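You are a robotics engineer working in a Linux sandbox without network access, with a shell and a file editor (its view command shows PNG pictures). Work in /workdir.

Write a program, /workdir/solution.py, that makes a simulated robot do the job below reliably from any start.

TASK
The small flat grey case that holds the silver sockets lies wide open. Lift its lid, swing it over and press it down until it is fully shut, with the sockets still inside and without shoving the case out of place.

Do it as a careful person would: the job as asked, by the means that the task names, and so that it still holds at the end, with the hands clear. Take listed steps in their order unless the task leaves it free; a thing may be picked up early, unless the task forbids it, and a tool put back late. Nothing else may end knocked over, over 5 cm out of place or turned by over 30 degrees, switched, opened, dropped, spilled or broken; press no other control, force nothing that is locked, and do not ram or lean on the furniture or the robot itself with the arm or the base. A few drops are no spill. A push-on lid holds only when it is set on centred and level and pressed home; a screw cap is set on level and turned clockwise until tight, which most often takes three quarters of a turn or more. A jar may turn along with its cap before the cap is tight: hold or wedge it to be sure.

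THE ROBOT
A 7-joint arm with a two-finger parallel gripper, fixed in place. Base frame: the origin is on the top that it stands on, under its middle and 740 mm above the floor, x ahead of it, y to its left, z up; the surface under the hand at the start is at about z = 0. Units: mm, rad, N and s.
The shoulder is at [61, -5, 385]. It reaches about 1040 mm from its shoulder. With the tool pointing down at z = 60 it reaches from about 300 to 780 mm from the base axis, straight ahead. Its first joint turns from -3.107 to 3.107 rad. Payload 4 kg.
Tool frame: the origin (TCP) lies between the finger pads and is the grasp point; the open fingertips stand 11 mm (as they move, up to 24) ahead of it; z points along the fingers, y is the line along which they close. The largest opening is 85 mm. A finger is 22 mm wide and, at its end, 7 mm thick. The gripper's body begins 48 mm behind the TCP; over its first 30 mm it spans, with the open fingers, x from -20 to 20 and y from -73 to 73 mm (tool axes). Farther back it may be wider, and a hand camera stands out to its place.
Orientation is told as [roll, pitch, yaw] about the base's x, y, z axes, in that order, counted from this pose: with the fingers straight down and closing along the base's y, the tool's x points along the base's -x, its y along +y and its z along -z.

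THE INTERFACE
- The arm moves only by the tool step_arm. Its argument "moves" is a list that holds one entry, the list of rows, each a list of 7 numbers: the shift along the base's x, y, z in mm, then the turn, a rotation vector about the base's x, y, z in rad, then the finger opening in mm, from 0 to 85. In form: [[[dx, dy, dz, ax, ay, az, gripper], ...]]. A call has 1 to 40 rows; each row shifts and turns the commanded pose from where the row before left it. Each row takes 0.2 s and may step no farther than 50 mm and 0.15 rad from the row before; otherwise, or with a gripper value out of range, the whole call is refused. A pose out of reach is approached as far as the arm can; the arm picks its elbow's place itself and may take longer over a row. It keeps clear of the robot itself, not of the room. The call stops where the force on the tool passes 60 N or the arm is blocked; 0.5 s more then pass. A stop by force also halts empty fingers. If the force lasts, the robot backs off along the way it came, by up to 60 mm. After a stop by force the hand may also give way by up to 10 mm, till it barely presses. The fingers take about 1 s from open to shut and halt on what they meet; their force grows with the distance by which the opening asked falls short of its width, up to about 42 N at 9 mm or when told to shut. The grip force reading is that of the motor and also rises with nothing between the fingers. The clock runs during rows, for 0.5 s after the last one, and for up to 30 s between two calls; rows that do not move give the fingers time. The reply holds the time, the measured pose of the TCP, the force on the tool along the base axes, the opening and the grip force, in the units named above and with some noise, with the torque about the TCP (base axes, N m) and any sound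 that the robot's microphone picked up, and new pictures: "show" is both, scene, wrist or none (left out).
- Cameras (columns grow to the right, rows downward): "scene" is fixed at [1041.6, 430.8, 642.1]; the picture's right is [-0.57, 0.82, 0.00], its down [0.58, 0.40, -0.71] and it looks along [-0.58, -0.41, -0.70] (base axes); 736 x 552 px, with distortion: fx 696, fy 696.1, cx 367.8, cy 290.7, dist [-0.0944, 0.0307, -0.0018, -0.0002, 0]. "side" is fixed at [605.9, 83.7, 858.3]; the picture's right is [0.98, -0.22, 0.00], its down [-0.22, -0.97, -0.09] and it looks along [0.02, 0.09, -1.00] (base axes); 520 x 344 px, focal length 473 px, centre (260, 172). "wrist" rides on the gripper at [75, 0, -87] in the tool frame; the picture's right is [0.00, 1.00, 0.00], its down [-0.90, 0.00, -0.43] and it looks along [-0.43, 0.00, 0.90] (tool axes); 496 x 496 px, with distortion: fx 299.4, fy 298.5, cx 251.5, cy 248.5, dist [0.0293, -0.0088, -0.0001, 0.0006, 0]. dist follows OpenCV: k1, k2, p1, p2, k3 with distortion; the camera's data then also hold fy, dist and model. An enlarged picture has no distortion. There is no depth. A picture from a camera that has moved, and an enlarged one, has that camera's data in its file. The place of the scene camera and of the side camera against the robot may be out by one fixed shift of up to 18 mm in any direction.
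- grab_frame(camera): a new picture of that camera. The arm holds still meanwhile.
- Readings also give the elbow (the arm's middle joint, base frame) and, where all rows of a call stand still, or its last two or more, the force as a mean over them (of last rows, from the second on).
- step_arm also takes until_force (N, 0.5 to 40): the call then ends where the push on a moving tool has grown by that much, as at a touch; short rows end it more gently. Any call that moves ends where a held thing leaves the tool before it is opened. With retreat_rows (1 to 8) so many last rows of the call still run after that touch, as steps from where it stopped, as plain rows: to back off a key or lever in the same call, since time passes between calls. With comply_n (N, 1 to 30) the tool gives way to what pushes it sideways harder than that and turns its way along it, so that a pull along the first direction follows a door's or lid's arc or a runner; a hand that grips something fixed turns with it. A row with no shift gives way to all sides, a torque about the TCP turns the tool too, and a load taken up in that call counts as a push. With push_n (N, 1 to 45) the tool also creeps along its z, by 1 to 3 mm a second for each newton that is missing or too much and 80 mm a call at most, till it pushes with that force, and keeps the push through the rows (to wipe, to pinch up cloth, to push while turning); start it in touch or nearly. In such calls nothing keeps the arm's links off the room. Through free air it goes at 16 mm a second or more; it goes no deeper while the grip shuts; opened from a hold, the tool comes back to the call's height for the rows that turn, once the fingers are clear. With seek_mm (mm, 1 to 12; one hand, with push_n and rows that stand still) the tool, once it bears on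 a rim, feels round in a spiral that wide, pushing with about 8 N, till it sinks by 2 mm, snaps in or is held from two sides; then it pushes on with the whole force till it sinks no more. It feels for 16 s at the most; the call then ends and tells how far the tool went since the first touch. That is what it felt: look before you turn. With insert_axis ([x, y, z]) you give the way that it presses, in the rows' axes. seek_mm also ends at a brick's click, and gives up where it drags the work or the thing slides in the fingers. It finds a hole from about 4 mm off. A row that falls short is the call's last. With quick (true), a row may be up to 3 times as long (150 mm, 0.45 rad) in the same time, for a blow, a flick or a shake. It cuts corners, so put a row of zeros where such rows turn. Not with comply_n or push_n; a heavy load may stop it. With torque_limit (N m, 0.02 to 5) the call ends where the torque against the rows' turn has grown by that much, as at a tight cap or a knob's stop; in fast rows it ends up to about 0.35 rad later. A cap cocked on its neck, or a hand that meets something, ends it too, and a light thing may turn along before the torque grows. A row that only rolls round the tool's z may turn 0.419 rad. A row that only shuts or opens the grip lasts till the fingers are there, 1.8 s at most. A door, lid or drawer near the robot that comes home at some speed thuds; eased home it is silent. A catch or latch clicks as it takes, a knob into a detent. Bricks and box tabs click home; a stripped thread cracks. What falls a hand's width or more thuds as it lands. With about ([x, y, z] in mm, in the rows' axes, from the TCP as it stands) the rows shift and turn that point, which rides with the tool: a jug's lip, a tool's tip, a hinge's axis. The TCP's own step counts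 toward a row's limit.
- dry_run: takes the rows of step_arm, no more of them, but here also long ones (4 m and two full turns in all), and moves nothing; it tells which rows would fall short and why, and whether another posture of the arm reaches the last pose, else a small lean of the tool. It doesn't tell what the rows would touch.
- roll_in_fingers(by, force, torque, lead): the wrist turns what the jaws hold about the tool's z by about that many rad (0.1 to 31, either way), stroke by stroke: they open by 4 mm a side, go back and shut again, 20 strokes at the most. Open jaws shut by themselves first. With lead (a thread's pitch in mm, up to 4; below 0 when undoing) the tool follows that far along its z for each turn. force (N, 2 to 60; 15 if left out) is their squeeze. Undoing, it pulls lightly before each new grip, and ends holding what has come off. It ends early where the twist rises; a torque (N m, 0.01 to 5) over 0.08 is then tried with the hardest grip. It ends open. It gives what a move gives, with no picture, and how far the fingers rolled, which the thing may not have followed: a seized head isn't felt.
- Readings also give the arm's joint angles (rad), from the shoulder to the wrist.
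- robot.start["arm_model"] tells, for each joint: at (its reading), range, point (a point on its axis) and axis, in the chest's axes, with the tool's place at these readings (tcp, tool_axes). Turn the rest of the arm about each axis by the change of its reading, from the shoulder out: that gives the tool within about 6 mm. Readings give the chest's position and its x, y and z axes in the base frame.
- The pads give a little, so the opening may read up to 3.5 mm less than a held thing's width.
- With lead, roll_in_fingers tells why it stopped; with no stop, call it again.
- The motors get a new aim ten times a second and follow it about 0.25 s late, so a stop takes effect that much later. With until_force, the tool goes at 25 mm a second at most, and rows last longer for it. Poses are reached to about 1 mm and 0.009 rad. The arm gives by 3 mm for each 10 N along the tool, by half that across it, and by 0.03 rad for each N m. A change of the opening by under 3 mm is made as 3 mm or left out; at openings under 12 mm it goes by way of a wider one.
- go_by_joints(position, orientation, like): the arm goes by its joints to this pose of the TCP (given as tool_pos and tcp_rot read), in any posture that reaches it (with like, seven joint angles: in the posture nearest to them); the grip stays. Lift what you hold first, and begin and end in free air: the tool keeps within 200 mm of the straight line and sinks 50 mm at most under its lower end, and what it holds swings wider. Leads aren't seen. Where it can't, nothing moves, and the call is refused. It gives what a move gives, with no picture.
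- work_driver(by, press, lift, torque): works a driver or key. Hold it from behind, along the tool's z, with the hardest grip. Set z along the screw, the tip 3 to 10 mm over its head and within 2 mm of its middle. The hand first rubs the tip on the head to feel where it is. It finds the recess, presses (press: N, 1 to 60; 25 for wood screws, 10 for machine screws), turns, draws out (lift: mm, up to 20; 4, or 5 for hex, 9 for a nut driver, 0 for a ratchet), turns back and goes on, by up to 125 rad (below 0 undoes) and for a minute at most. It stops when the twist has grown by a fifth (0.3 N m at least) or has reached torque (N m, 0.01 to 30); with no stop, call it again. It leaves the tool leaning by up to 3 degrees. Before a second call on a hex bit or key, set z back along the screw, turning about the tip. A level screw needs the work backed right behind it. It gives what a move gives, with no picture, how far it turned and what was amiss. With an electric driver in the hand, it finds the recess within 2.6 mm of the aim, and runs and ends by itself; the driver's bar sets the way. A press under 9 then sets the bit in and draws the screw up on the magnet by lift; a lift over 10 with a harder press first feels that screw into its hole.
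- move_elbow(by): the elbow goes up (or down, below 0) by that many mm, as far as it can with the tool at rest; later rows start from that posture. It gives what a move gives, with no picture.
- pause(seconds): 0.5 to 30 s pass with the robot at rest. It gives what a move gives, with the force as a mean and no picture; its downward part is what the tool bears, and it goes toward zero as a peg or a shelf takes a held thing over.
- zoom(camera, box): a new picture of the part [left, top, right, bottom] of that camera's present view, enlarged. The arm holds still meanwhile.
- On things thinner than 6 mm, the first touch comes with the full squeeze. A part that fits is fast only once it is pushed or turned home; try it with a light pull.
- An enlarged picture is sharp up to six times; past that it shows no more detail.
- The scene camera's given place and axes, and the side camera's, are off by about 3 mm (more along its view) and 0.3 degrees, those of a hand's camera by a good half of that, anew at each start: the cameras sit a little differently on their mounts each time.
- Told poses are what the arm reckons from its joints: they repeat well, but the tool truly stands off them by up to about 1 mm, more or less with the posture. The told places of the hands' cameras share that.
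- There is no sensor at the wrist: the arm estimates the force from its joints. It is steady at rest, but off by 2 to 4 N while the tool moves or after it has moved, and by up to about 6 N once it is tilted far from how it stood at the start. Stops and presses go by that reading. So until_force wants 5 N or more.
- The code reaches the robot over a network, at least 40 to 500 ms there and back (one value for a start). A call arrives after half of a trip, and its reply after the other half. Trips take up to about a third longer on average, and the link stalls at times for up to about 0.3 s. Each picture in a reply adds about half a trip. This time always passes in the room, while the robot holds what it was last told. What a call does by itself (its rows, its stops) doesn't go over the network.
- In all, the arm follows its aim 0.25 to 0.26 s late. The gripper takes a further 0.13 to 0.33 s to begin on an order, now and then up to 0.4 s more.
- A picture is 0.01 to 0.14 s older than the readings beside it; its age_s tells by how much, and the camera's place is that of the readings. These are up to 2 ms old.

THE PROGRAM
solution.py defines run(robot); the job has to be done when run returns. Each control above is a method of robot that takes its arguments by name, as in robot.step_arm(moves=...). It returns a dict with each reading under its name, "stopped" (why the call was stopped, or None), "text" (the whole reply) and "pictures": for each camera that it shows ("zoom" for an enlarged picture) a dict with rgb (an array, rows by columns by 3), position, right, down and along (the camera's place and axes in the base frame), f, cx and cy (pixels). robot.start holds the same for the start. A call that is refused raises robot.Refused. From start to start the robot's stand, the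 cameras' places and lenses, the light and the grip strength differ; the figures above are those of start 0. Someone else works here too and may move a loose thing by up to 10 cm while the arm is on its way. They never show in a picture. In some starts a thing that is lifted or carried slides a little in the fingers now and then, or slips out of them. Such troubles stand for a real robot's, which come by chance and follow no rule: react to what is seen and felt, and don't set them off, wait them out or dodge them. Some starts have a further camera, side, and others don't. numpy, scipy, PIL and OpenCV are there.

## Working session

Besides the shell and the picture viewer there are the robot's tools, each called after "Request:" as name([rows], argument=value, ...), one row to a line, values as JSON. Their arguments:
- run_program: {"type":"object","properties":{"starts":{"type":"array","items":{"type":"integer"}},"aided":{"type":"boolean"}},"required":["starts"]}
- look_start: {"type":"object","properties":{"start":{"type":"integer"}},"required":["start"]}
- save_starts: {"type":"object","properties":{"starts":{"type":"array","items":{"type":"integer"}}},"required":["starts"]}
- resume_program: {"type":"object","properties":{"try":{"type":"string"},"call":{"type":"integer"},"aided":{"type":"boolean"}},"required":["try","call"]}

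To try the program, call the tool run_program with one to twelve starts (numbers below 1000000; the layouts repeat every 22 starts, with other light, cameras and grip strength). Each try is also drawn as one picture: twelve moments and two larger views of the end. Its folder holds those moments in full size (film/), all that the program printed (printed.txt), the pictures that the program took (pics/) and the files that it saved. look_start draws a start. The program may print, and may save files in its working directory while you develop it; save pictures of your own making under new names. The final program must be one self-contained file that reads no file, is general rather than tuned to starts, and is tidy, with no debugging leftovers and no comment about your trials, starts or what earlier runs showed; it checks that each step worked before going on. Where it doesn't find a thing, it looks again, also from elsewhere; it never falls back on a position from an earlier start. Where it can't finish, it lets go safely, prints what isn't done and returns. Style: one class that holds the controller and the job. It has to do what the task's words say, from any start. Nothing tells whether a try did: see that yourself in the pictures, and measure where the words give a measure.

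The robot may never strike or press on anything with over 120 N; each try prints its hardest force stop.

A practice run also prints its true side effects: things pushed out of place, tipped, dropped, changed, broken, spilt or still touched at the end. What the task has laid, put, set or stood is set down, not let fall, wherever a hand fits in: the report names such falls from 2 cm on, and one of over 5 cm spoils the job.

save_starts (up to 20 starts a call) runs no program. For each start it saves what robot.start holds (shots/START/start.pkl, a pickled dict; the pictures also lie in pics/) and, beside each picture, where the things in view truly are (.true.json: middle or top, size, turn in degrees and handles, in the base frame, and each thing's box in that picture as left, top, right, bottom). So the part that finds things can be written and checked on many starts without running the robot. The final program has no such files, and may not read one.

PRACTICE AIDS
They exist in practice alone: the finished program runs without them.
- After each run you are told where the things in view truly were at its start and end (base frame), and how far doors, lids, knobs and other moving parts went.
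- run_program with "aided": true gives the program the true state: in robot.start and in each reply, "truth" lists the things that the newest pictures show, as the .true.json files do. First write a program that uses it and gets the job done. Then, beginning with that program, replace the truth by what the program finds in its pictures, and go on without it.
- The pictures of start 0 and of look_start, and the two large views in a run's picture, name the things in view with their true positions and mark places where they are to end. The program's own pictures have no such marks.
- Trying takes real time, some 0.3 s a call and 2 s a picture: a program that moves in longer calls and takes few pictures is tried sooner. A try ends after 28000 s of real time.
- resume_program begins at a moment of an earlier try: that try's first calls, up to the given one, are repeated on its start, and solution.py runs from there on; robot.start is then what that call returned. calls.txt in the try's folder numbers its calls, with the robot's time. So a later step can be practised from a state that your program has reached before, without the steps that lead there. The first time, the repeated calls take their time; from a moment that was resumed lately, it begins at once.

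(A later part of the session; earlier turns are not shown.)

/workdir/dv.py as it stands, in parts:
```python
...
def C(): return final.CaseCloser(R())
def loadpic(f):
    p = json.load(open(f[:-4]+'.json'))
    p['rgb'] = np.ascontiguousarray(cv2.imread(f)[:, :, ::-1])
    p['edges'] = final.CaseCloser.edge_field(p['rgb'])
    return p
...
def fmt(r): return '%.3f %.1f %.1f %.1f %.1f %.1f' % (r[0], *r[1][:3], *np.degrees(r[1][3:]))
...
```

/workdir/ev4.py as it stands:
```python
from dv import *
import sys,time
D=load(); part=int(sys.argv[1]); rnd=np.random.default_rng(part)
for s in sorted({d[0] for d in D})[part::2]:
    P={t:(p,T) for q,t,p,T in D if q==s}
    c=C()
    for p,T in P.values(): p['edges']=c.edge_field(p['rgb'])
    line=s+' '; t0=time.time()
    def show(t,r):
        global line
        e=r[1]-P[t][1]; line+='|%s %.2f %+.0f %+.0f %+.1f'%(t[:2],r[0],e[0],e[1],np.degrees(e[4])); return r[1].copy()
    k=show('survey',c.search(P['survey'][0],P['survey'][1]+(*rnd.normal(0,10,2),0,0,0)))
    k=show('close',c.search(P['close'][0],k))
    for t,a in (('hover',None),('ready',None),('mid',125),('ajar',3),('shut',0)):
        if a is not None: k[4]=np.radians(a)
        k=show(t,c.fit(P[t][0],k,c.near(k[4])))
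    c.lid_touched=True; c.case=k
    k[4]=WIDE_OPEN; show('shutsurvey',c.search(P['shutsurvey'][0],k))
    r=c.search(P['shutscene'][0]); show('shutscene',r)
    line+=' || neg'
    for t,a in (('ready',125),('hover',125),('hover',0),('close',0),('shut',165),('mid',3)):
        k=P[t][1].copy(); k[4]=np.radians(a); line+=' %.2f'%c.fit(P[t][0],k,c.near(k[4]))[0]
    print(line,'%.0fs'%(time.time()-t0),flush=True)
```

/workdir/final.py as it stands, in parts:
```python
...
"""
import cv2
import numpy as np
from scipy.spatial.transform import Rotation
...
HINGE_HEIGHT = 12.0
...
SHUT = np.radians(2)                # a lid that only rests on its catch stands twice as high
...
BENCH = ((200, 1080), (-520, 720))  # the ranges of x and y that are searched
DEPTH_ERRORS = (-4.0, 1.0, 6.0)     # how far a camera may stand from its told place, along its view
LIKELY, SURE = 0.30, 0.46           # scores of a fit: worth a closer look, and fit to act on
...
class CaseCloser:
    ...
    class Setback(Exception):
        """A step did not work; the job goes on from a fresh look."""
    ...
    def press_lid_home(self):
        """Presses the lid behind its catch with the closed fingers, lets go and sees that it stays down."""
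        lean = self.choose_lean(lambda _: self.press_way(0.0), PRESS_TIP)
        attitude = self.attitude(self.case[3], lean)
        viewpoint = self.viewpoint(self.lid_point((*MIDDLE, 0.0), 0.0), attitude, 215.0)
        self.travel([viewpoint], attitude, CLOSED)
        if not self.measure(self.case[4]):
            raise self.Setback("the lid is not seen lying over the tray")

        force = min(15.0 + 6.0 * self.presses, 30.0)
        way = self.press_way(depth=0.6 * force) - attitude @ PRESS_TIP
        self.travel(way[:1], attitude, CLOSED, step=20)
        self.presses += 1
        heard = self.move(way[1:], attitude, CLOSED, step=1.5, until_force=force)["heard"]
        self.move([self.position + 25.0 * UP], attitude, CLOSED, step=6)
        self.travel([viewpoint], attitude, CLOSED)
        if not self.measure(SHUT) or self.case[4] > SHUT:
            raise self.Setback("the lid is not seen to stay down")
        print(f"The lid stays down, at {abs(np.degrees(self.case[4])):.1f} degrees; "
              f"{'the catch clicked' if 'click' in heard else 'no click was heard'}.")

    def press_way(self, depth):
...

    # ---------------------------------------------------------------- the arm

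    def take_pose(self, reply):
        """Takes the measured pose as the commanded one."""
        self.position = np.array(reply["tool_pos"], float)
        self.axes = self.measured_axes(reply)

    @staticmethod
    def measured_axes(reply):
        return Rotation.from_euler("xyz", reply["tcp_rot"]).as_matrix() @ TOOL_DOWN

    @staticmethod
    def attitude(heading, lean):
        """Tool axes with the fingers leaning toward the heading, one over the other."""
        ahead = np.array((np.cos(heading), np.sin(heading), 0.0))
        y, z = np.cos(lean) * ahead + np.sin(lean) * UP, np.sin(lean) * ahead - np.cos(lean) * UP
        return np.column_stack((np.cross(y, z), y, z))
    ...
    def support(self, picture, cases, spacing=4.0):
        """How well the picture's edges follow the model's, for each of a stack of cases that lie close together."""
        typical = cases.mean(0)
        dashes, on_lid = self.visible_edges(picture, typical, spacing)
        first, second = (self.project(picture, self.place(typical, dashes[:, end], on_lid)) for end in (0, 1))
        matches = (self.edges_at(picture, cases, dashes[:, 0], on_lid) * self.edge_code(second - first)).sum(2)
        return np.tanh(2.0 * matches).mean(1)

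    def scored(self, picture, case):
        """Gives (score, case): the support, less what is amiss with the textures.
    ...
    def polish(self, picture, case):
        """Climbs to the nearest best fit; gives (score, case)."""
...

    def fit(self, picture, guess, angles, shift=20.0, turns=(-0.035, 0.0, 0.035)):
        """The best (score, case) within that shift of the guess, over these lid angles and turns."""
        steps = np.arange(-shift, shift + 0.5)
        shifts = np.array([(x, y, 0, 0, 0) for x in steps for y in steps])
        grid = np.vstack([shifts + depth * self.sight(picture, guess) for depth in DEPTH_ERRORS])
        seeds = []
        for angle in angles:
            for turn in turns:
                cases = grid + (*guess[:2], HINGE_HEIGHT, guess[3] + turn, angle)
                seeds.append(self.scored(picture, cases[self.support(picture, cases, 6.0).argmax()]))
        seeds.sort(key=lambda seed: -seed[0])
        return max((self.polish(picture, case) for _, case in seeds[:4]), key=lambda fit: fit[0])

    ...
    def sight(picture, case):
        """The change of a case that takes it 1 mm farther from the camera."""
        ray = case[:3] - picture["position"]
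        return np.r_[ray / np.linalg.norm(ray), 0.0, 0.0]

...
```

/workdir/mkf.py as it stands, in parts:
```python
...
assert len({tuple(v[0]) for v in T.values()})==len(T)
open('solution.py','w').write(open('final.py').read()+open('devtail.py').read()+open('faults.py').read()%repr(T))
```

View /workdir/runs/011_start32/film.png

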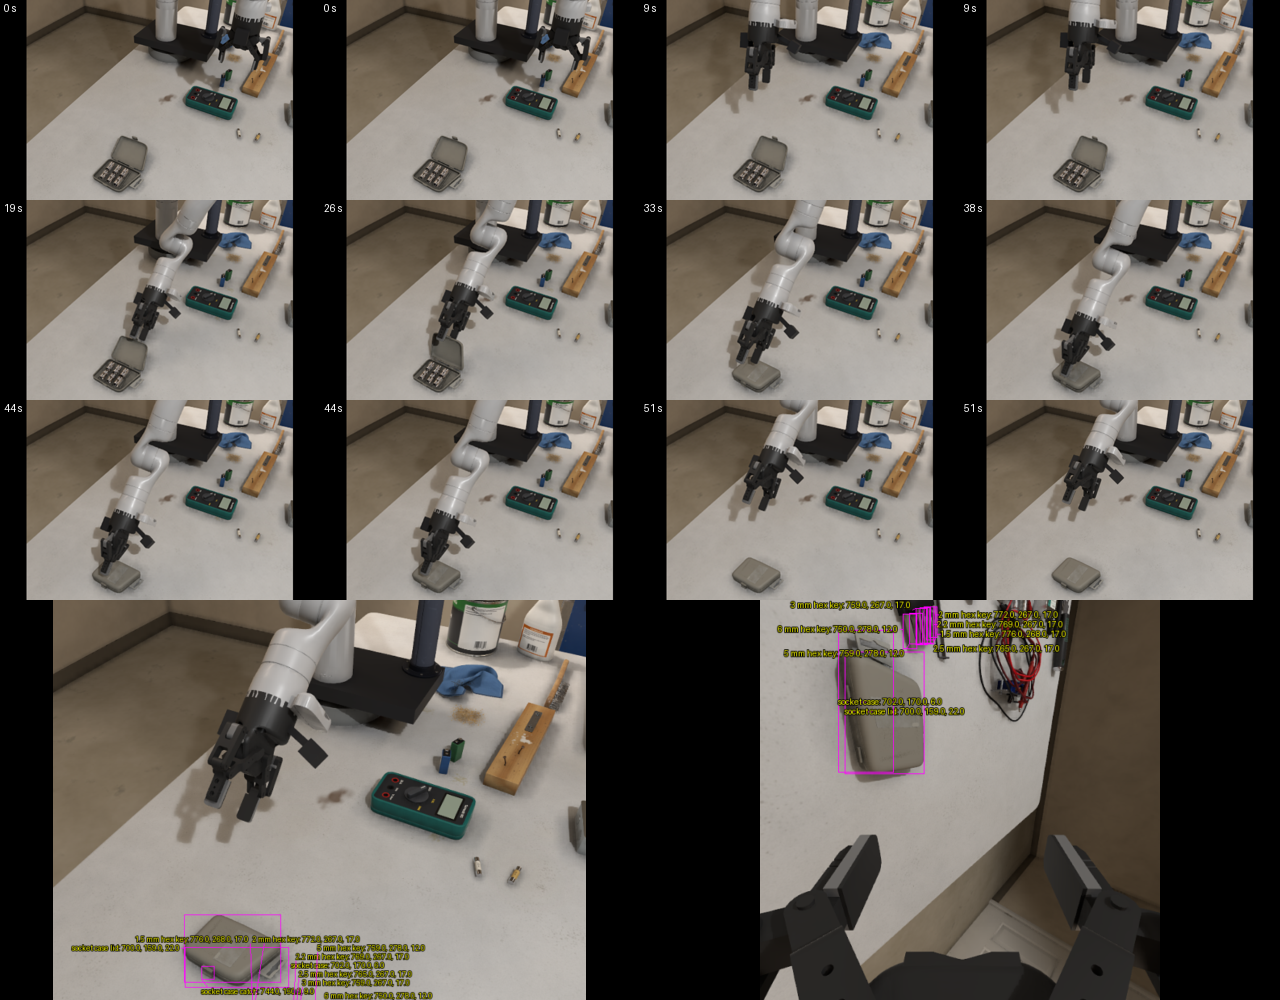

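Request:
run_program(starts=[1,2,3,4,5,6,7,8])

```text
start 1: the program ran to its end; ended at 77 s after 32 calls; force stops 0; side effects: none; picture: runs/012_start1/film.png
truly, at the start (base frame, mm): socket case lid middle [616.0, 159.0, 12.0], turned to 165.0 degrees (shut 0.0, open 165.0); socket case catch middle [577.0, 150.0, 37.0], turned to -0.0 degrees (shut 0.0, open 25.0); 8 mm socket middle [683.0, 130.0, 11.0], turned -90.0 degrees; 11 mm socket middle [683.0, 154.0, 11.0], turned -90.0 degrees; 10 mm socket middle [714.0, 130.0, 11.0], turned 90.0 degrees; 12 mm socket middle [714.0, 154.0, 11.0], turned 90.0 degrees; 13 mm socket middle [683.0, 178.0, 11.0], turned -90.0 degrees; socket case middle [700.0, 170.0, 6.0], turned 90.0 degrees; 14 mm socket middle [714.0, 178.0, 12.0], turned 90.0 degrees
truly, at the end (base frame, mm): socket case lid middle [700.0, 159.0, 22.0], turned to -0.0 degrees (shut 0.0, open 165.0); 8 mm socket middle [685.0, 130.0, 11.0], turned -90.0 degrees; 11 mm socket middle [686.0, 154.0, 11.0], turned -90.0 degrees; 13 mm socket middle [686.0, 180.0, 12.0], turned -90.0 degrees; 10 mm socket middle [716.0, 130.0, 11.0], turned 90.0 degrees; socket case middle [702.0, 170.0, 6.0], turned 90.0 degrees; 12 mm socket middle [717.0, 154.0, 11.0], turned 90.0 degrees; 14 mm socket middle [717.0, 178.0, 12.0], turned 90.0 degrees; socket case catch middle [744.0, 150.0, 9.0], turned to -0.0 degrees (shut 0.0, open 25.0); 3 mm hex key middle [759.0, 267.0, 17.0], turned 16.0 degrees; 2.5 mm hex key middle [765.0, 267.0, 17.0], turned 16.0 degrees; 6 mm hex key middle [750.0, 278.0, 12.0], turned 16.0 degrees; 2.2 mm hex key middle [769.0, 267.0, 17.0], turned 16.0 degrees; 2 mm hex key middle [772.0,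 267.0, 17.0], turned 16.0 degrees; 5 mm hex key middle [759.0, 278.0, 12.0], turned 16.0 degrees; 1.5 mm hex key middle [776.0, 268.0, 17.0], turned 16.0 degrees
truly, parts that move: socket case lid turns from 0 (shut) to 165 (open) degrees: 165 at the start, -0 to 165 on the way, -0 at the end; socket case catch turns from 0 (shut) to 25 (open) degrees: -0 at the start, -0 to -0 on the way, -0 at the end
fault ('wrong', (60, -80, 0, 0, 0))
Setback: the case is not where it was.
The lid stays down, at 0.2 degrees; the catch clicked.
Done: the socket case is shut and the hand is clear.

start 2: the program ran to its end; ended at 89 s after 37 calls; force stops 0; side effects: none; picture: runs/012_start2/film.png
truly, at the start (base frame, mm): socket case lid middle [666.0, 159.0, 12.0], turned to 165.0 degrees (shut 0.0, open 165.0); multimeter dial middle [340.0, 286.0, 39.0], turned to -60.0 degrees (shut -60.0, open 60.0); multimeter middle [340.0, 300.0, 17.0], turned 0.0 degrees; 10 A cartridge fuse middle [430.0, 430.0, 5.0], turned 22.0 degrees; nine-volt battery middle [200.0, 300.0, 24.0], turned 14.0 degrees; 16 A cartridge fuse middle [420.0, 490.0, 5.0], turned -9.0 degrees; old nail middle [166.0, 409.0, 34.0], turned -5.0 degrees; nine-volt battery middle [150.0, 310.0, 24.0], turned -21.0 degrees; socket case catch middle [627.0, 150.0, 37.0], turned to -0.0 degrees (shut 0.0, open 25.0); old nail middle [113.0, 433.0, 34.0], turned -5.0 degrees; junction box cover middle [260.0, 620.0, 41.0], turned 9.0 degrees; junction box middle [260.0, 620.0, 20.0], turned 9.0 degrees
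truly, at the end (base frame, mm): socket case lid middle [749.0, 159.0, 22.0], turned to -0.0 degrees (shut 0.0, open 165.0); 8 mm socket middle [734.0, 130.0, 11.0], turned -90.0 degrees; 11 mm socket middle [734.0, 154.0, 11.0], turned -90.0 degrees; 13 mm socket middle [734.0, 180.0, 12.0], turned -90.0 degrees; 10 mm socket middle [765.0, 130.0, 11.0], turned 90.0 degrees; 12 mm socket middle [765.0, 154.0, 11.0], turned 90.0 degrees; socket case middle [751.0, 170.0, 6.0], turned 90.0 degrees; 14 mm socket middle [765.0, 178.0, 12.0], turned 90.0 degrees; socket case catch middle [793.0, 150.0, 9.0], turned to -0.0 degrees (shut 0.0, open 25.0); 3 mm hex key middle [809.0, 267.0, 17.0], turned 16.0 degrees; 2.5 mm hex key middle [815.0, 267.0, 17.0], turned 16.0 degrees; 6 mm hex key middle [800.0, 278.0, 12.0], turned 16.0 degrees; 2.2 mm hex key middle [819.0, 267.0, 17.0], turned 16.0 degrees; 2 mm hex key middle [822.0, 267.0, 17.0], turned 16.0 degrees; 5 mm hex key middle [809.0, 278.0, 12.0], turned 16.0 degrees; 1.5 mm hex key middle [826.0, 268.0, 17.0], turned 16.0 degrees
truly, parts that move: socket case lid turns from 0 (shut) to 165 (open) degrees: 165 at the start, -0 to 165 on the way, -0 at the end; multimeter dial turns from -60 (shut) to 60 (open) degrees: -60 at the start, -60 to -60 on the way, -60 at the end; socket case catch turns from 0 (shut) to 25 (open) degrees: -0 at the start, -0 to -0 on the way, -0 at the end
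fault ('blind', 3)
Setback: the case is not to be seen.
The lid stays down, at 0.1 degrees; the catch clicked.
Done: the socket case is shut and the hand is clear.

start 3: the program ran to its end; ended at 74 s after 35 calls; force stops 0; side effects: none; picture: runs/012_start3/film.png
truly, at the start (base frame, mm): socket case lid middle [716.0, 159.0, 12.0], turned to 165.0 degrees (shut 0.0, open 165.0); multimeter dial middle [390.0, 286.0, 39.0], turned to -60.0 degrees (shut -60.0, open 60.0); multimeter middle [390.0, 300.0, 17.0], turned 0.0 degrees; socket case catch middle [677.0, 150.0, 37.0], turned to -0.0 degrees (shut 0.0, open 25.0); 10 A cartridge fuse middle [480.0, 430.0, 5.0], turned 22.0 degrees; nine-volt battery middle [250.0, 300.0, 24.0], turned 14.0 degrees; 13 mm socket middle [783.0, 178.0, 11.0], turned -90.0 degrees; 11 mm socket middle [783.0, 154.0, 11.0], turned -90.0 degrees; 8 mm socket middle [783.0, 130.0, 11.0], turned -90.0 degrees; nine-volt battery middle [200.0, 310.0, 24.0], turned -21.0 degrees; 16 A cartridge fuse middle [470.0, 490.0, 5.0], turned -9.0 degrees; socket case middle [800.0, 170.0, 6.0], turned 90.0 degrees; 14 mm socket middle [814.0, 178.0, 12.0], turned 90.0 degrees; 12 mm socket middle [814.0, 154.0, 11.0], turned 90.0 degrees; 10 mm socket middle [814.0, 130.0, 11.0], turned 90.0 degrees
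truly, at the end (base frame, mm): socket case lid middle [800.0, 159.0, 22.0], turned to -0.0 degrees (shut 0.0, open 165.0); 8 mm socket middle [785.0, 130.0, 11.0], turned -90.0 degrees; 11 mm socket middle [785.0, 154.0, 11.0], turned -90.0 degrees; 13 mm socket middle [785.0, 180.0, 12.0], turned -90.0 degrees; 10 mm socket middle [816.0, 130.0, 11.0], turned 90.0 degrees; 12 mm socket middle [816.0, 154.0, 11.0], turned 90.0 degrees; socket case middle [802.0, 170.0, 6.0], turned 90.0 degrees; 14 mm socket middle [816.0, 178.0, 12.0], turned 90.0 degrees; socket case catch middle [844.0, 150.0, 9.0], turned to -0.0 degrees (shut 0.0, open 25.0); 3 mm hex key middle [859.0, 267.0, 17.0], turned 16.0 degrees; 2.5 mm hex key middle [865.0, 267.0, 17.0], turned 16.0 degrees; 6 mm hex key middle [850.0, 278.0, 12.0], turned 16.0 degrees; 2.2 mm hex key middle [869.0, 267.0, 17.0], turned 16.0 degrees; 2 mm hex key middle [872.0, 267.0, 17.0], turned 16.0 degrees; 5 mm hex key middle [859.0, 278.0, 12.0], turned 16.0 degrees; 1.5 mm hex key middle [876.0, 268.0, 17.0], turned 16.0 degrees
truly, parts that move: socket case lid turns from 0 (shut) to 165 (open) degrees: 165 at the start, -0 to 165 on the way, -0 at the end; multimeter dial turns from -60 (shut) to 60 (open) degrees: -60 at the start, -60 to -60 on the way, -60 at the end; socket case catch turns from 0 (shut) to 25 (open) degrees: -0 at the start, -0 to -0 on the way, -0 at the end
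fault ('miss',)
Setback: the lid did not rise with the finger.
The lid stays down, at 0.5 degrees; the catch clicked.
Done: the socket case is shut and the hand is clear.

start 4: the program ran to its end; ended at 78 s after 35 calls; force stops 0; side effects: none; picture: runs/012_start4/film.png
truly, at the start (base frame, mm): socket case lid middle [616.0, 159.0, 12.0], turned to 165.0 degrees (shut 0.0, open 165.0); socket case catch middle [577.0, 150.0, 37.0], turned to -0.0 degrees (shut 0.0, open 25.0); 8 mm socket middle [683.0, 130.0, 11.0], turned -90.0 degrees; 11 mm socket middle [683.0, 154.0, 11.0], turned -90.0 degrees; 10 mm socket middle [714.0, 130.0, 11.0], turned 90.0 degrees; 12 mm socket middle [714.0, 154.0, 11.0], turned 90.0 degrees; 13 mm socket middle [683.0, 178.0, 11.0], turned -90.0 degrees; socket case middle [700.0, 170.0, 6.0], turned 90.0 degrees; 14 mm socket middle [714.0, 178.0, 12.0], turned 90.0 degrees; 3 mm hex key middle [759.0, 267.0, 17.0], turned 16.0 degrees; 2.5 mm hex key middle [765.0, 267.0, 17.0], turned 16.0 degrees; 2.2 mm hex key middle [769.0, 267.0, 17.0], turned 16.0 degrees; 2 mm hex key middle [772.0, 267.0, 17.0], turned 16.0 degrees; 6 mm hex key middle [750.0, 278.0, 12.0], turned 16.0 degrees; 2.1 mm hex key middle [796.0, 248.0, 4.0], turned -80.0 degrees; 1.5 mm hex key middle [776.0, 268.0, 17.0], turned 16.0 degrees
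truly, at the end (base frame, mm): socket case lid middle [699.0, 159.0, 22.0], turned to -0.0 degrees (shut 0.0, open 165.0); 8 mm socket middle [685.0, 130.0, 11.0], turned -90.0 degrees; 11 mm socket middle [685.0, 154.0, 11.0], turned -90.0 degrees; 13 mm socket middle [685.0, 180.0, 12.0], turned -90.0 degrees; 10 mm socket middle [716.0, 130.0, 11.0], turned 90.0 degrees; 12 mm socket middle [716.0, 154.0, 11.0], turned 90.0 degrees; socket case middle [702.0, 170.0, 6.0], turned 90.0 degrees; 14 mm socket middle [716.0, 181.0, 12.0], turned 90.0 degrees; socket case catch middle [744.0, 150.0, 9.0], turned to -0.0 degrees (shut 0.0, open 25.0); 3 mm hex key middle [759.0, 267.0, 17.0], turned 16.0 degrees; 2.5 mm hex key middle [765.0, 267.0, 17.0], turned 16.0 degrees; 2.2 mm hex key middle [769.0, 267.0, 17.0], turned 16.0 degrees; 6 mm hex key middle [750.0, 278.0, 12.0], turned 16.0 degrees; 2 mm hex key middle [772.0, 267.0, 17.0], turned 16.0 degrees; 5 mm hex key middle [759.0, 278.0, 12.0], turned 16.0 degrees; 1.5 mm hex key middle [776.0, 268.0, 17.0], turned 16.0 degrees
truly, parts that move: socket case lid turns from 0 (shut) to 165 (open) degrees: 165 at the start, -0 to 165 on the way, -0 at the end; socket case catch turns from 0 (shut) to 25 (open) degrees: -0 at the start, -0 to -0 on the way, -0 at the end
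fault ('weak',)
Setback: the lid is not seen to stay down.
The lid stays down, at 0.4 degrees; the catch clicked.
Done: the socket case is shut and the hand is clear.

start 5: the program ran to its end; ended at 91 s after 38 calls; force stops 0; side effects: none; picture: runs/012_start5/film.png
truly, at the start (base frame, mm): socket case lid middle [666.0, 159.0, 12.0], turned to 165.0 degrees (shut 0.0, open 165.0); socket case catch middle [627.0, 150.0, 37.0], turned to -0.0 degrees (shut 0.0, open 25.0)
truly, at the end (base frame, mm): socket case lid middle [750.0, 159.0, 22.0], turned to -0.0 degrees (shut 0.0, open 165.0); 8 mm socket middle [735.0, 130.0, 11.0], turned -90.0 degrees; 11 mm socket middle [735.0, 154.0, 11.0], turned -90.0 degrees; 13 mm socket middle [735.0, 182.0, 12.0], turned -90.0 degrees; 10 mm socket middle [766.0, 130.0, 11.0], turned 90.0 degrees; 12 mm socket middle [766.0, 155.0, 11.0], turned 90.0 degrees; socket case middle [752.0, 170.0, 6.0], turned 90.0 degrees; 14 mm socket middle [766.0, 178.0, 12.0], turned 90.0 degrees; socket case catch middle [794.0, 150.0, 9.0], turned to -0.0 degrees (shut 0.0, open 25.0); 3 mm hex key middle [809.0, 267.0, 17.0], turned 16.0 degrees; 2.5 mm hex key middle [815.0, 267.0, 17.0], turned 16.0 degrees; 2.2 mm hex key middle [819.0, 267.0, 17.0], turned 16.0 degrees; 6 mm hex key middle [800.0, 278.0, 12.0], turned 16.0 degrees; 2 mm hex key middle [822.0, 267.0, 17.0], turned 16.0 degrees; 5 mm hex key middle [809.0, 278.0, 12.0], turned 16.0 degrees; 1.5 mm hex key middle [826.0, 268.0, 17.0], turned 16.0 degrees
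truly, parts that move: socket case lid turns from 0 (shut) to 165 (open) degrees: 165 at the start, -0 to 165 on the way, -0 at the end; socket case catch turns from 0 (shut) to 25 (open) degrees: -0 at the start, -0 to -0 on the way, -0 at the end
fault ('upright', 8)
Setback: the lid is not seen lying over the tray.
The lid stays down, at 0.0 degrees; the catch clicked.
Done: the socket case is shut and the hand is clear.

start 6: the program ran to its end; ended at 76 s after 32 calls; force stops 0; side effects: socket case was pushed out of place; picture: runs/012_start6/film.png
truly, at the start (base frame, mm): socket case lid middle [716.0, 159.0, 12.0], turned to 165.0 degrees (shut 0.0, open 165.0); old nail middle [216.0, 409.0, 34.0], turned -5.0 degrees; nine-volt battery middle [250.0, 300.0, 24.0], turned 14.0 degrees; multimeter dial middle [390.0, 286.0, 39.0], turned to -60.0 degrees (shut -60.0, open 60.0); nine-volt battery middle [200.0, 310.0, 24.0], turned -21.0 degrees; old nail middle [163.0, 433.0, 34.0], turned -5.0 degrees; multimeter middle [390.0, 300.0, 17.0], turned 0.0 degrees; pine batten middle [100.0, 430.0, 15.0], turned -5.0 degrees; slotted screw middle [268.0, 613.0, 41.0], turned 9.0 degrees; 10 A cartridge fuse middle [480.0, 430.0, 5.0], turned 22.0 degrees; junction box cover middle [310.0, 620.0, 41.0], turned 9.0 degrees; cross-head screw middle [50.0, 434.0, 29.0], turned -5.0 degrees; 16 A cartridge fuse middle [470.0, 490.0, 5.0], turned -9.0 degrees; slotted screw middle [352.0, 627.0, 41.0], turned 9.0 degrees; junction box middle [310.0, 620.0, 20.0], turned 9.0 degrees; mending plate middle [20.0, 437.0, 31.0], turned -5.0 degrees
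truly, at the end (base frame, mm): socket case lid middle [809.0, 79.0, 22.0], turned to -0.0 degrees (shut 0.0, open 165.0); 8 mm socket middle [799.0, 46.0, 11.0], turned -81.0 degrees; 11 mm socket middle [796.0, 70.0, 11.0], turned -81.0 degrees; 13 mm socket middle [791.0, 99.0, 12.0], turned -81.0 degrees; 10 mm socket middle [830.0, 51.0, 11.0], turned 99.0 degrees; 12 mm socket middle [826.0, 75.0, 11.0], turned 99.0 degrees; socket case middle [810.0, 91.0, 6.0], turned 99.0 degrees; 14 mm socket middle [822.0, 104.0, 12.0], turned 99.0 degrees; socket case catch middle [854.0, 77.0, 9.0], turned to -0.0 degrees (shut 0.0, open 25.0); 3 mm hex key middle [859.0, 267.0, 17.0], turned 16.0 degrees; 2.5 mm hex key middle [865.0, 267.0, 17.0], turned 16.0 degrees; 2.2 mm hex key middle [869.0, 267.0, 17.0], turned 16.0 degrees; 2 mm hex key middle [872.0, 267.0, 17.0], turned 16.0 degrees; 2.1 mm hex key middle [896.0, 248.0, 4.0], turned -80.0 degrees; 1.5 mm hex key middle [876.0, 268.0, 17.0], turned 16.0 degrees; 6 mm hex key middle [850.0, 278.0, 12.0], turned 16.0 degrees
truly, parts that move: socket case lid turns from 0 (shut) to 165 (open) degrees: 165 at the start, -0 to 165 on the way, -0 at the end; multimeter dial turns from -60 (shut) to 60 (open) degrees: -60 at the start, -60 to -60 on the way, -60 at the end; socket case catch turns from 0 (shut) to 25 (open) degrees: -0 at the start, -0 to -0 on the way, -0 at the end
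fault ('push', (12, 105), (0, -110))
The lid stays down, at 0.0 degrees; the catch clicked.
Done: the socket case is shut and the hand is clear.

start 7: the program ran to its end; ended at 87 s after 33 calls; force stops 0; side effects: socket case was pushed out of place; picture: runs/012_start7/film.png
truly, at the start (base frame, mm): socket case lid middle [616.0, 159.0, 12.0], turned to 165.0 degrees (shut 0.0, open 165.0)
truly, at the end (base frame, mm): socket case lid middle [588.0, 158.0, 22.0], turned to -0.0 degrees (shut 0.0, open 165.0); 8 mm socket middle [575.0, 130.0, 11.0], turned -88.0 degrees; 11 mm socket middle [574.0, 154.0, 11.0], turned -88.0 degrees; 13 mm socket middle [573.0, 180.0, 12.0], turned -88.0 degrees; socket case middle [590.0, 169.0, 6.0], turned 92.0 degrees; 10 mm socket middle [606.0, 130.0, 11.0], turned 92.0 degrees; 12 mm socket middle [605.0, 155.0, 11.0], turned 92.0 degrees; 14 mm socket middle [604.0, 177.0, 12.0], turned 92.0 degrees; socket case catch middle [633.0, 151.0, 9.0], turned to -0.0 degrees (shut 0.0, open 25.0); multimeter dial middle [290.0, 286.0, 39.0], turned to -60.0 degrees (shut -60.0, open 60.0); multimeter middle [290.0, 300.0, 17.0], turned 0.0 degrees; 6 mm hex key middle [750.0, 278.0, 12.0], turned 16.0 degrees; 3 mm hex key middle [759.0, 267.0, 17.0], turned 16.0 degrees; 2.5 mm hex key middle [765.0, 267.0, 17.0], turned 16.0 degrees; 5 mm hex key middle [759.0, 278.0, 12.0], turned 16.0 degrees; 2.2 mm hex key middle [769.0, 267.0, 17.0], turned 16.0 degrees
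truly, parts that move: socket case lid turns from 0 (shut) to 165 (open) degrees: 165 at the start, -0 to 165 on the way, -0 at the end; socket case catch turns from 0 (shut) to 25 (open) degrees: -0 at the start, -0 to -0 on the way, -0 at the end; multimeter dial turns from -60 (shut) to 60 (open) degrees: -60 at the start, -60 to -60 on the way, -60 at the end
fault ('push', (102, 5), (-110, 0))
The lid stays down, at 0.3 degrees; the catch clicked.
Done: the socket case is shut and the hand is clear.

start 8: the program ran to its end; ended at 68 s after 30 calls; force stops 0; side effects: none; picture: runs/012_start8/film.png
truly, at the start (base frame, mm): socket case lid middle [666.0, 159.0, 12.0], turned to 165.0 degrees (shut 0.0, open 165.0); socket case catch middle [627.0, 150.0, 37.0], turned to -0.0 degrees (shut 0.0, open 25.0); 8 mm socket middle [733.0, 130.0, 11.0], turned -90.0 degrees; 11 mm socket middle [733.0, 154.0, 11.0], turned -90.0 degrees; 13 mm socket middle [733.0, 178.0, 11.0], turned -90.0 degrees; 10 mm socket middle [764.0, 130.0, 11.0], turned 90.0 degrees; socket case middle [750.0, 170.0, 6.0], turned 90.0 degrees; 12 mm socket middle [764.0, 154.0, 11.0], turned 90.0 degrees; 14 mm socket middle [764.0, 178.0, 12.0], turned 90.0 degrees; multimeter dial middle [340.0, 286.0, 39.0], turned to -60.0 degrees (shut -60.0, open 60.0); multimeter middle [340.0, 300.0, 17.0], turned 0.0 degrees; 3 mm hex key middle [809.0, 267.0, 17.0], turned 16.0 degrees; 2.5 mm hex key middle [815.0, 267.0, 17.0], turned 16.0 degrees; 6 mm hex key middle [800.0, 278.0, 12.0], turned 16.0 degrees; 2.2 mm hex key middle [819.0, 267.0, 17.0], turned 16.0 degrees; 2 mm hex key middle [822.0, 267.0, 17.0], turned 16.0 degrees
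truly, at the end (base frame, mm): socket case lid middle [737.0, 200.0, 22.0], turned to -0.0 degrees (shut 0.0, open 165.0); 8 mm socket middle [731.0, 170.0, 11.0], turned -72.0 degrees; 11 mm socket middle [724.0, 193.0, 11.0], turned -72.0 degrees; 13 mm socket middle [716.0, 217.0, 12.0], turned -72.0 degrees; 10 mm socket middle [760.0, 181.0, 11.0], turned 108.0 degrees; socket case middle [735.0, 211.0, 6.0], turned 108.0 degrees; 12 mm socket middle [753.0, 204.0, 11.0], turned 108.0 degrees; 14 mm socket middle [746.0, 226.0, 12.0], turned 108.0 degrees; 3 mm hex key middle [809.0, 267.0, 17.0], turned 16.0 degrees; 2.5 mm hex key middle [815.0, 267.0, 17.0], turned 16.0 degrees; 2.2 mm hex key middle [819.0, 267.0, 17.0], turned 16.0 degrees; 6 mm hex key middle [800.0, 278.0, 12.0], turned 16.0 degrees; 2 mm hex key middle [822.0, 267.0, 17.0], turned 16.0 degrees; 5 mm hex key middle [809.0, 278.0, 12.0], turned 16.0 degrees; 1.5 mm hex key middle [826.0, 268.0, 17.0], turned 16.0 degrees; hex key holder middle [803.0, 280.0, 9.0], turned 16.0 degrees
truly, parts that move: socket case lid turns from 0 (shut) to 165 (open) degrees: 165 at the start, -0 to 165 on the way, -0 at the end; socket case catch turns from 0 (shut) to 25 (open) degrees: -0 at the start, -0 to -0 on the way, -0 at the end; multimeter dial turns from -60 (shut) to 60 (open) degrees: -60 at the start, -60 to -60 on the way, -60 at the end
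fault ('push', (55, -65), (0, 55))
The lid stays down, at 0.1 degrees; the catch clicked.
Done: the socket case is shut and the hand is clear.
```

```bash
cd /workdir && for d in runs/012*; do echo $d $(grep -E "^(fit|search locate)" $d/dev.log | awk '{printf "%s(%d) ", $3, $8}') lean $(grep choose $d/dev.log | awk '{printf "%s ", $3}'); done; grep -E "^fit" runs/011_start17/dev.log; grep -c thud runs/01[12]*/dev.log | grep -v ":0"; ls runs/011_start17/pics | grep wrist.png | tr '\n' ' '
```

```text
runs/012_start1 0.563(169) -0.340(175) 0.411(158) 0.610(164) 0.605(164) 0.541(164) 0.529(126) 0.614(4) 0.603(0) lean 52 52 52
runs/012_start2 0.598(164) 0.580(164) 0.521(127) 0.602(4) 0.568(0) lean 52 52
runs/012_start3 0.564(160) 0.652(163) 0.588(164) 0.630(164) 0.558(160) 0.646(164) 0.597(164) 0.616(124) 0.607(4) 0.616(0) lean 52 52 52
runs/012_start4 0.578(169) 0.626(164) 0.575(164) 0.524(127) 0.608(4) 0.597(4) 0.503(3) 0.600(4) 0.617(0) lean 52 52 52
runs/012_start5 0.545(167) 0.616(163) 0.574(164) 0.552(126) 0.053(-7) 0.539(168) 0.579(164) 0.524(164) 0.549(128) 0.590(4) 0.565(0) lean 52 52 52 52
runs/012_start6 0.544(167) 0.539(166) 0.569(164) 0.588(164) 0.586(164) 0.571(126) 0.569(3) 0.568(0) lean 52 52
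runs/012_start7 0.564(161) 0.569(160) 0.601(164) 0.649(164) 0.597(164) 0.530(126) 0.584(4) 0.634(0) lean 45 52
runs/012_start8 0.559(158) 0.559(164) 0.646(164) 0.605(164) 0.571(123) 0.614(4) 0.619(0) lean 52 52
fit measure 0.605 709.5 148.4 8.0 -0.2 163.5
fit measure 0.579 709.4 147.7 6.7 -0.0 164.0
fit measure 0.545 711.0 147.2 7.1 -0.2 121.3
fit measure 0.491 707.4 148.5 8.1 -0.7 4.7
fit measure 0.554 713.4 147.8 7.2 -0.1 0.0
000_wrist.png 002_wrist.png 006_wrist.png 009_wrist.png 012_wrist.png 015_wrist.png 020_wrist.png 027_wrist.png 
```

```bash
cd /workdir && python3 - <<'EOF'
from dv import *
c=C(); p=loadpic('runs/011_start17/pics/020_wrist.png')
g=np.array([711,147.2,7.1,0,SHUT])
print(fmt(c.polish(p,np.array([711.5,147.8,7.2,0,0.07]))))
steps=np.arange(-20,20.5); shifts=np.array([(x,y,0,0,0) for x in steps for y in steps])
for depth in (-4,1,6,10):
  for ang in (2,5,8):
    cases=shifts+depth*c.sight(p,g)+(*g[:2],12,0,np.radians(ang))
    y=c.support(p,cases,6.0); k=cases[y.argmax()]
    print(depth,ang,'%.2f'%y.max(),fmt(c.scored(p,k)),'->',fmt(c.polish(p,k)))
EOF
```

```text
0.547 712.6 147.8 6.6 -0.4 4.2
-4 2 0.46 0.391 701.4 148.1 14.9 0.0 2.0 -> 0.456 701.1 147.6 14.8 -0.5 2.7
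-4 5 0.37 0.263 695.4 155.1 14.9 0.0 5.0 -> 0.338 697.2 153.5 12.1 -0.3 6.4
-4 8 0.31 0.260 701.4 146.1 14.9 0.0 8.0 -> 0.449 703.0 146.7 12.6 -0.9 3.7
1 2 0.41 0.323 707.7 149.0 11.3 0.0 2.0 -> 0.547 712.6 147.8 6.6 -0.4 4.1
1 5 0.41 0.348 704.7 147.0 11.3 0.0 5.0 -> 0.487 707.4 148.5 8.1 -0.7 4.9
1 8 0.39 0.313 697.7 148.0 11.3 0.0 8.0 -> 0.337 698.8 148.5 10.2 -0.2 7.9
6 2 0.38 0.361 712.0 147.8 7.7 0.0 2.0 -> 0.547 712.6 147.8 6.6 -0.4 4.2
6 5 0.53 0.455 708.0 147.8 7.7 0.0 5.0 -> 0.491 707.3 148.5 8.1 -0.7 4.8
6 8 0.41 0.311 701.0 149.8 7.7 0.0 8.0 -> 0.400 703.2 150.1 5.1 -0.3 9.3
10 2 0.43 0.389 721.6 146.9 4.9 0.0 2.0 -> 0.447 720.6 146.2 6.3 0.9 0.8
10 5 0.50 0.467 714.6 147.9 4.9 0.0 5.0 -> 0.547 712.5 147.8 6.6 -0.4 4.2
10 8 0.43 0.343 709.6 148.9 4.9 0.0 8.0 -> 0.489 707.4 148.5 8.1 -0.7 4.8
```

```bash
cd /workdir && python3 - <<'EOF'
s = open('final.py').read()
def rep(a, b):
    global s
    assert s.count(a) == 1, a
    s = s.replace(a, b)
def span(a, b, new):
    global s
    i=s.index(a); j=s.index(b); assert i<j
    s=s[:i]+new+s[j:]
span('    def fit(self', '    @staticmethod\n    def sight(', '''    def fit(self, picture, guess, angles, shift=20.0, turns=(-0.035, 0.0, 0.035)):
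        """The best (score, case) within that shift of the guess, over these lid angles and turns."""
        steps = np.arange(-shift, shift + 0.5)
        grid = np.array([(x, y, 0, 0, 0) for x, y in product(steps, steps)])
        seeds = []
        for angle, turn, depth in product(angles, turns, DEPTH_ERRORS):
            cases = grid + (*guess[:2], HINGE_HEIGHT, guess[3] + turn, angle) + depth * self.sight(picture, guess)
            seeds.append(self.scored(picture, cases[self.support(picture, cases, 6.0).argmax()]))
        seeds.sort(key=lambda seed: -seed[0])
        return max((self.polish(picture, case) for _, case in seeds[:10]), key=lambda fit: fit[0])

''')
rep("import cv2\n","from itertools import product\n\nimport cv2\n")
rep("DEPTH_ERRORS = (-4.0, 1.0, 6.0)     #","DEPTH_ERRORS = (-4, 0, 4, 8)        #")
rep('''        print(f"The lid stays down, at {abs(np.degrees(self.case[4])):.1f} degrees; "
              f"{'the catch clicked' if 'click' in heard else 'no click was heard'}.")
''','''        if "click" not in heard and self.presses == 1:
            raise self.Setback("the catch was not heard to take, so the lid gets a firmer press")
        print(f"The lid stays down, at {abs(np.degrees(self.case[4])):.1f} degrees.")
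''')
open('final.py','w').write(s)
EOF
export OMP_NUM_THREADS=1 OPENBLAS_NUM_THREADS=1; sed -i "s/for t,a in (('ready',125),('hover',125),('hover',0),('close',0),('shut',165),('mid',3)):/for t,a in (('ready',125),('hover',0)):/; s/c.near(k\[4\])/k[4]+np.radians((-6,-3,0,3,6))/g" ev4.py; (python3 ev4.py 0 > o/1.txt & python3 ev4.py 1 > o/2.txt; wait); cat o/1.txt o/2.txt; python3 - <<'EOF'
from dv import *
c=C(); p=loadpic('runs/011_start17/pics/020_wrist.png')
for dx in (0,.3,.6,2.2):
    g=np.array([711+dx,147.2+dx,7.1,0,SHUT]); print(fmt(c.fit(p,g,SHUT+np.radians((-6,-3,0,3,6)))))
EOF
```

```text
17 |su 0.56 +1 -1 +2.0|cl 0.60 +0 -1 -0.4|ho 0.64 +3 -2 -1.3|re 0.58 +2 -2 -0.9|mi 0.59 +4 -3 -0.1|aj 0.58 +4 -2 +0.2|sh 0.57 +4 -3 -0.1|sh 0.52 +3 -2 +0.8|sh 0.52 -2 -8 -0.0 || neg 0.34 0.15 22s
22 |su 0.56 +3 +2 -6.8|cl 0.61 +3 +1 +0.9|ho 0.63 +3 +1 -0.6|re 0.61 +0 +1 -0.6|mi 0.58 +4 -0 +0.5|aj 0.61 +4 +1 -0.0|sh 0.61 +4 +1 +0.1|sh 0.54 +5 +2 +1.0|sh 0.49 +7 +13 +18.6 || neg 0.38 0.10 28s
24 |su 0.55 +3 +0 -6.2|cl 0.62 +0 +0 +0.1|ho 0.61 +2 -0 -0.3|re 0.59 -1 +0 -0.6|mi 0.59 +1 -0 +0.2|aj 0.63 +1 -0 -0.2|sh 0.62 +1 -1 -0.5|sh 0.54 +8 -2 -4.8|sh 0.55 -5 -1 +4.6 || neg 0.34 0.09 21s
26 |su 0.57 -5 -5 -4.0|cl 0.64 +1 +1 +0.3|ho 0.64 +1 +0 -0.9|re 0.60 +0 +0 -0.5|mi 0.59 +0 +0 -0.2|aj 0.60 +2 +0 +0.0|sh 0.60 +2 -0 +0.4|sh 0.53 +3 +0 +0.0|sh 0.57 -2 +2 +5.9 || neg 0.36 0.24 24s
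28 |su 0.56 +2 -3 +5.2|cl 0.61 -1 -2 -0.5|ho 0.62 +2 -5 -0.9|re 0.59 +1 -4 -0.8|mi 0.61 +1 -4 -0.3|aj 0.61 +3 -4 -0.2|sh 0.62 +3 -4 -0.3|sh 0.55 -4 +2 +17.5|sh 0.56 -3 +2 +6.0 || neg 0.34 0.09 23s
30 |su 0.55 +0 -1 +2.8|cl 0.61 -1 -1 -0.1|ho 0.63 -1 -1 -1.3|re 0.58 -3 -1 -1.0|mi 0.61 -1 -2 -0.1|aj 0.58 -1 -2 -0.3|sh 0.57 +0 -1 +0.1|sh 0.52 +5 -1 -0.7|sh 0.65 +2 -5 +1.9 || neg 0.39 0.21 26s
19 |su 0.55 +1 -1 -6.7|cl 0.61 -0 -0 -0.8|ho 0.62 -0 -1 -0.9|re 0.57 -1 -1 -0.7|mi 0.58 +0 -1 -0.4|aj 0.62 +0 -0 -0.5|sh 0.61 -0 -2 -0.6|sh 0.55 +6 -3 -5.7|sh 0.55 +14 +2 +7.8 || neg 0.34 0.06 24s
23 |su 0.56 -0 -2 +2.7|cl 0.60 -1 -2 -0.3|ho 0.62 -1 -2 -1.5|re 0.58 -2 -2 -1.0|mi 0.61 -1 -2 -0.2|aj 0.58 -0 -2 +0.2|sh 0.58 -0 -3 -0.3|sh 0.53 +2 -3 +0.7|sh 0.49 -4 +3 +8.2 || neg 0.39 0.10 24s
25 |su 0.56 -0 +2 +2.6|cl 0.63 -0 +2 -0.6|ho 0.63 +0 +2 -1.1|re 0.58 -1 +2 -0.6|mi 0.60 -0 +1 -0.4|aj 0.60 +1 +2 -0.0|sh 0.61 +2 +1 +0.3|sh 0.53 +1 +1 +0.4|sh 0.58 -5 -1 +6.0 || neg 0.35 0.13 24s
27 |su 0.54 -4 -6 -4.2|cl 0.60 +2 -0 -8.0|ho 0.60 +3 -0 -0.8|re 0.59 +2 -1 -0.7|mi 0.59 +3 -0 +0.1|aj 0.58 +4 -0 -0.2|sh 0.56 +3 -1 -0.4|sh 0.52 -3 +3 +13.7|sh 0.57 +0 +3 +5.1 || neg 0.37 0.15 23s
29 |su 0.54 -1 -1 +3.0|cl 0.60 -1 -0 -0.4|ho 0.61 -2 +0 -1.2|re 0.59 -1 -0 -0.6|mi 0.58 -1 -1 -0.4|aj 0.60 -0 -1 -0.1|sh 0.58 +1 -1 +0.5|sh 0.52 +0 -1 +0.7|sh 0.60 -12 +16 +1.0 || neg 0.38 0.17 25s
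31 |su 0.57 +1 -1 +2.1|cl 0.61 +0 -1 -0.4|ho 0.62 -1 -1 -1.3|re 0.55 -1 -2 -0.6|mi 0.62 -1 -2 -0.8|aj 0.57 -0 -1 -0.1|sh 0.60 -0 -2 -0.2|sh 0.54 +2 -1 +0.8|sh 0.43 -11 +11 +2.4 || neg 0.36 0.18 30s
0.547 712.6 147.8 6.6 -0.4 4.2
0.547 712.6 147.8 6.6 -0.4 4.2
0.547 712.6 147.8 6.6 -0.4 4.2
0.547 712.5 147.8 6.6 -0.4 4.1
```

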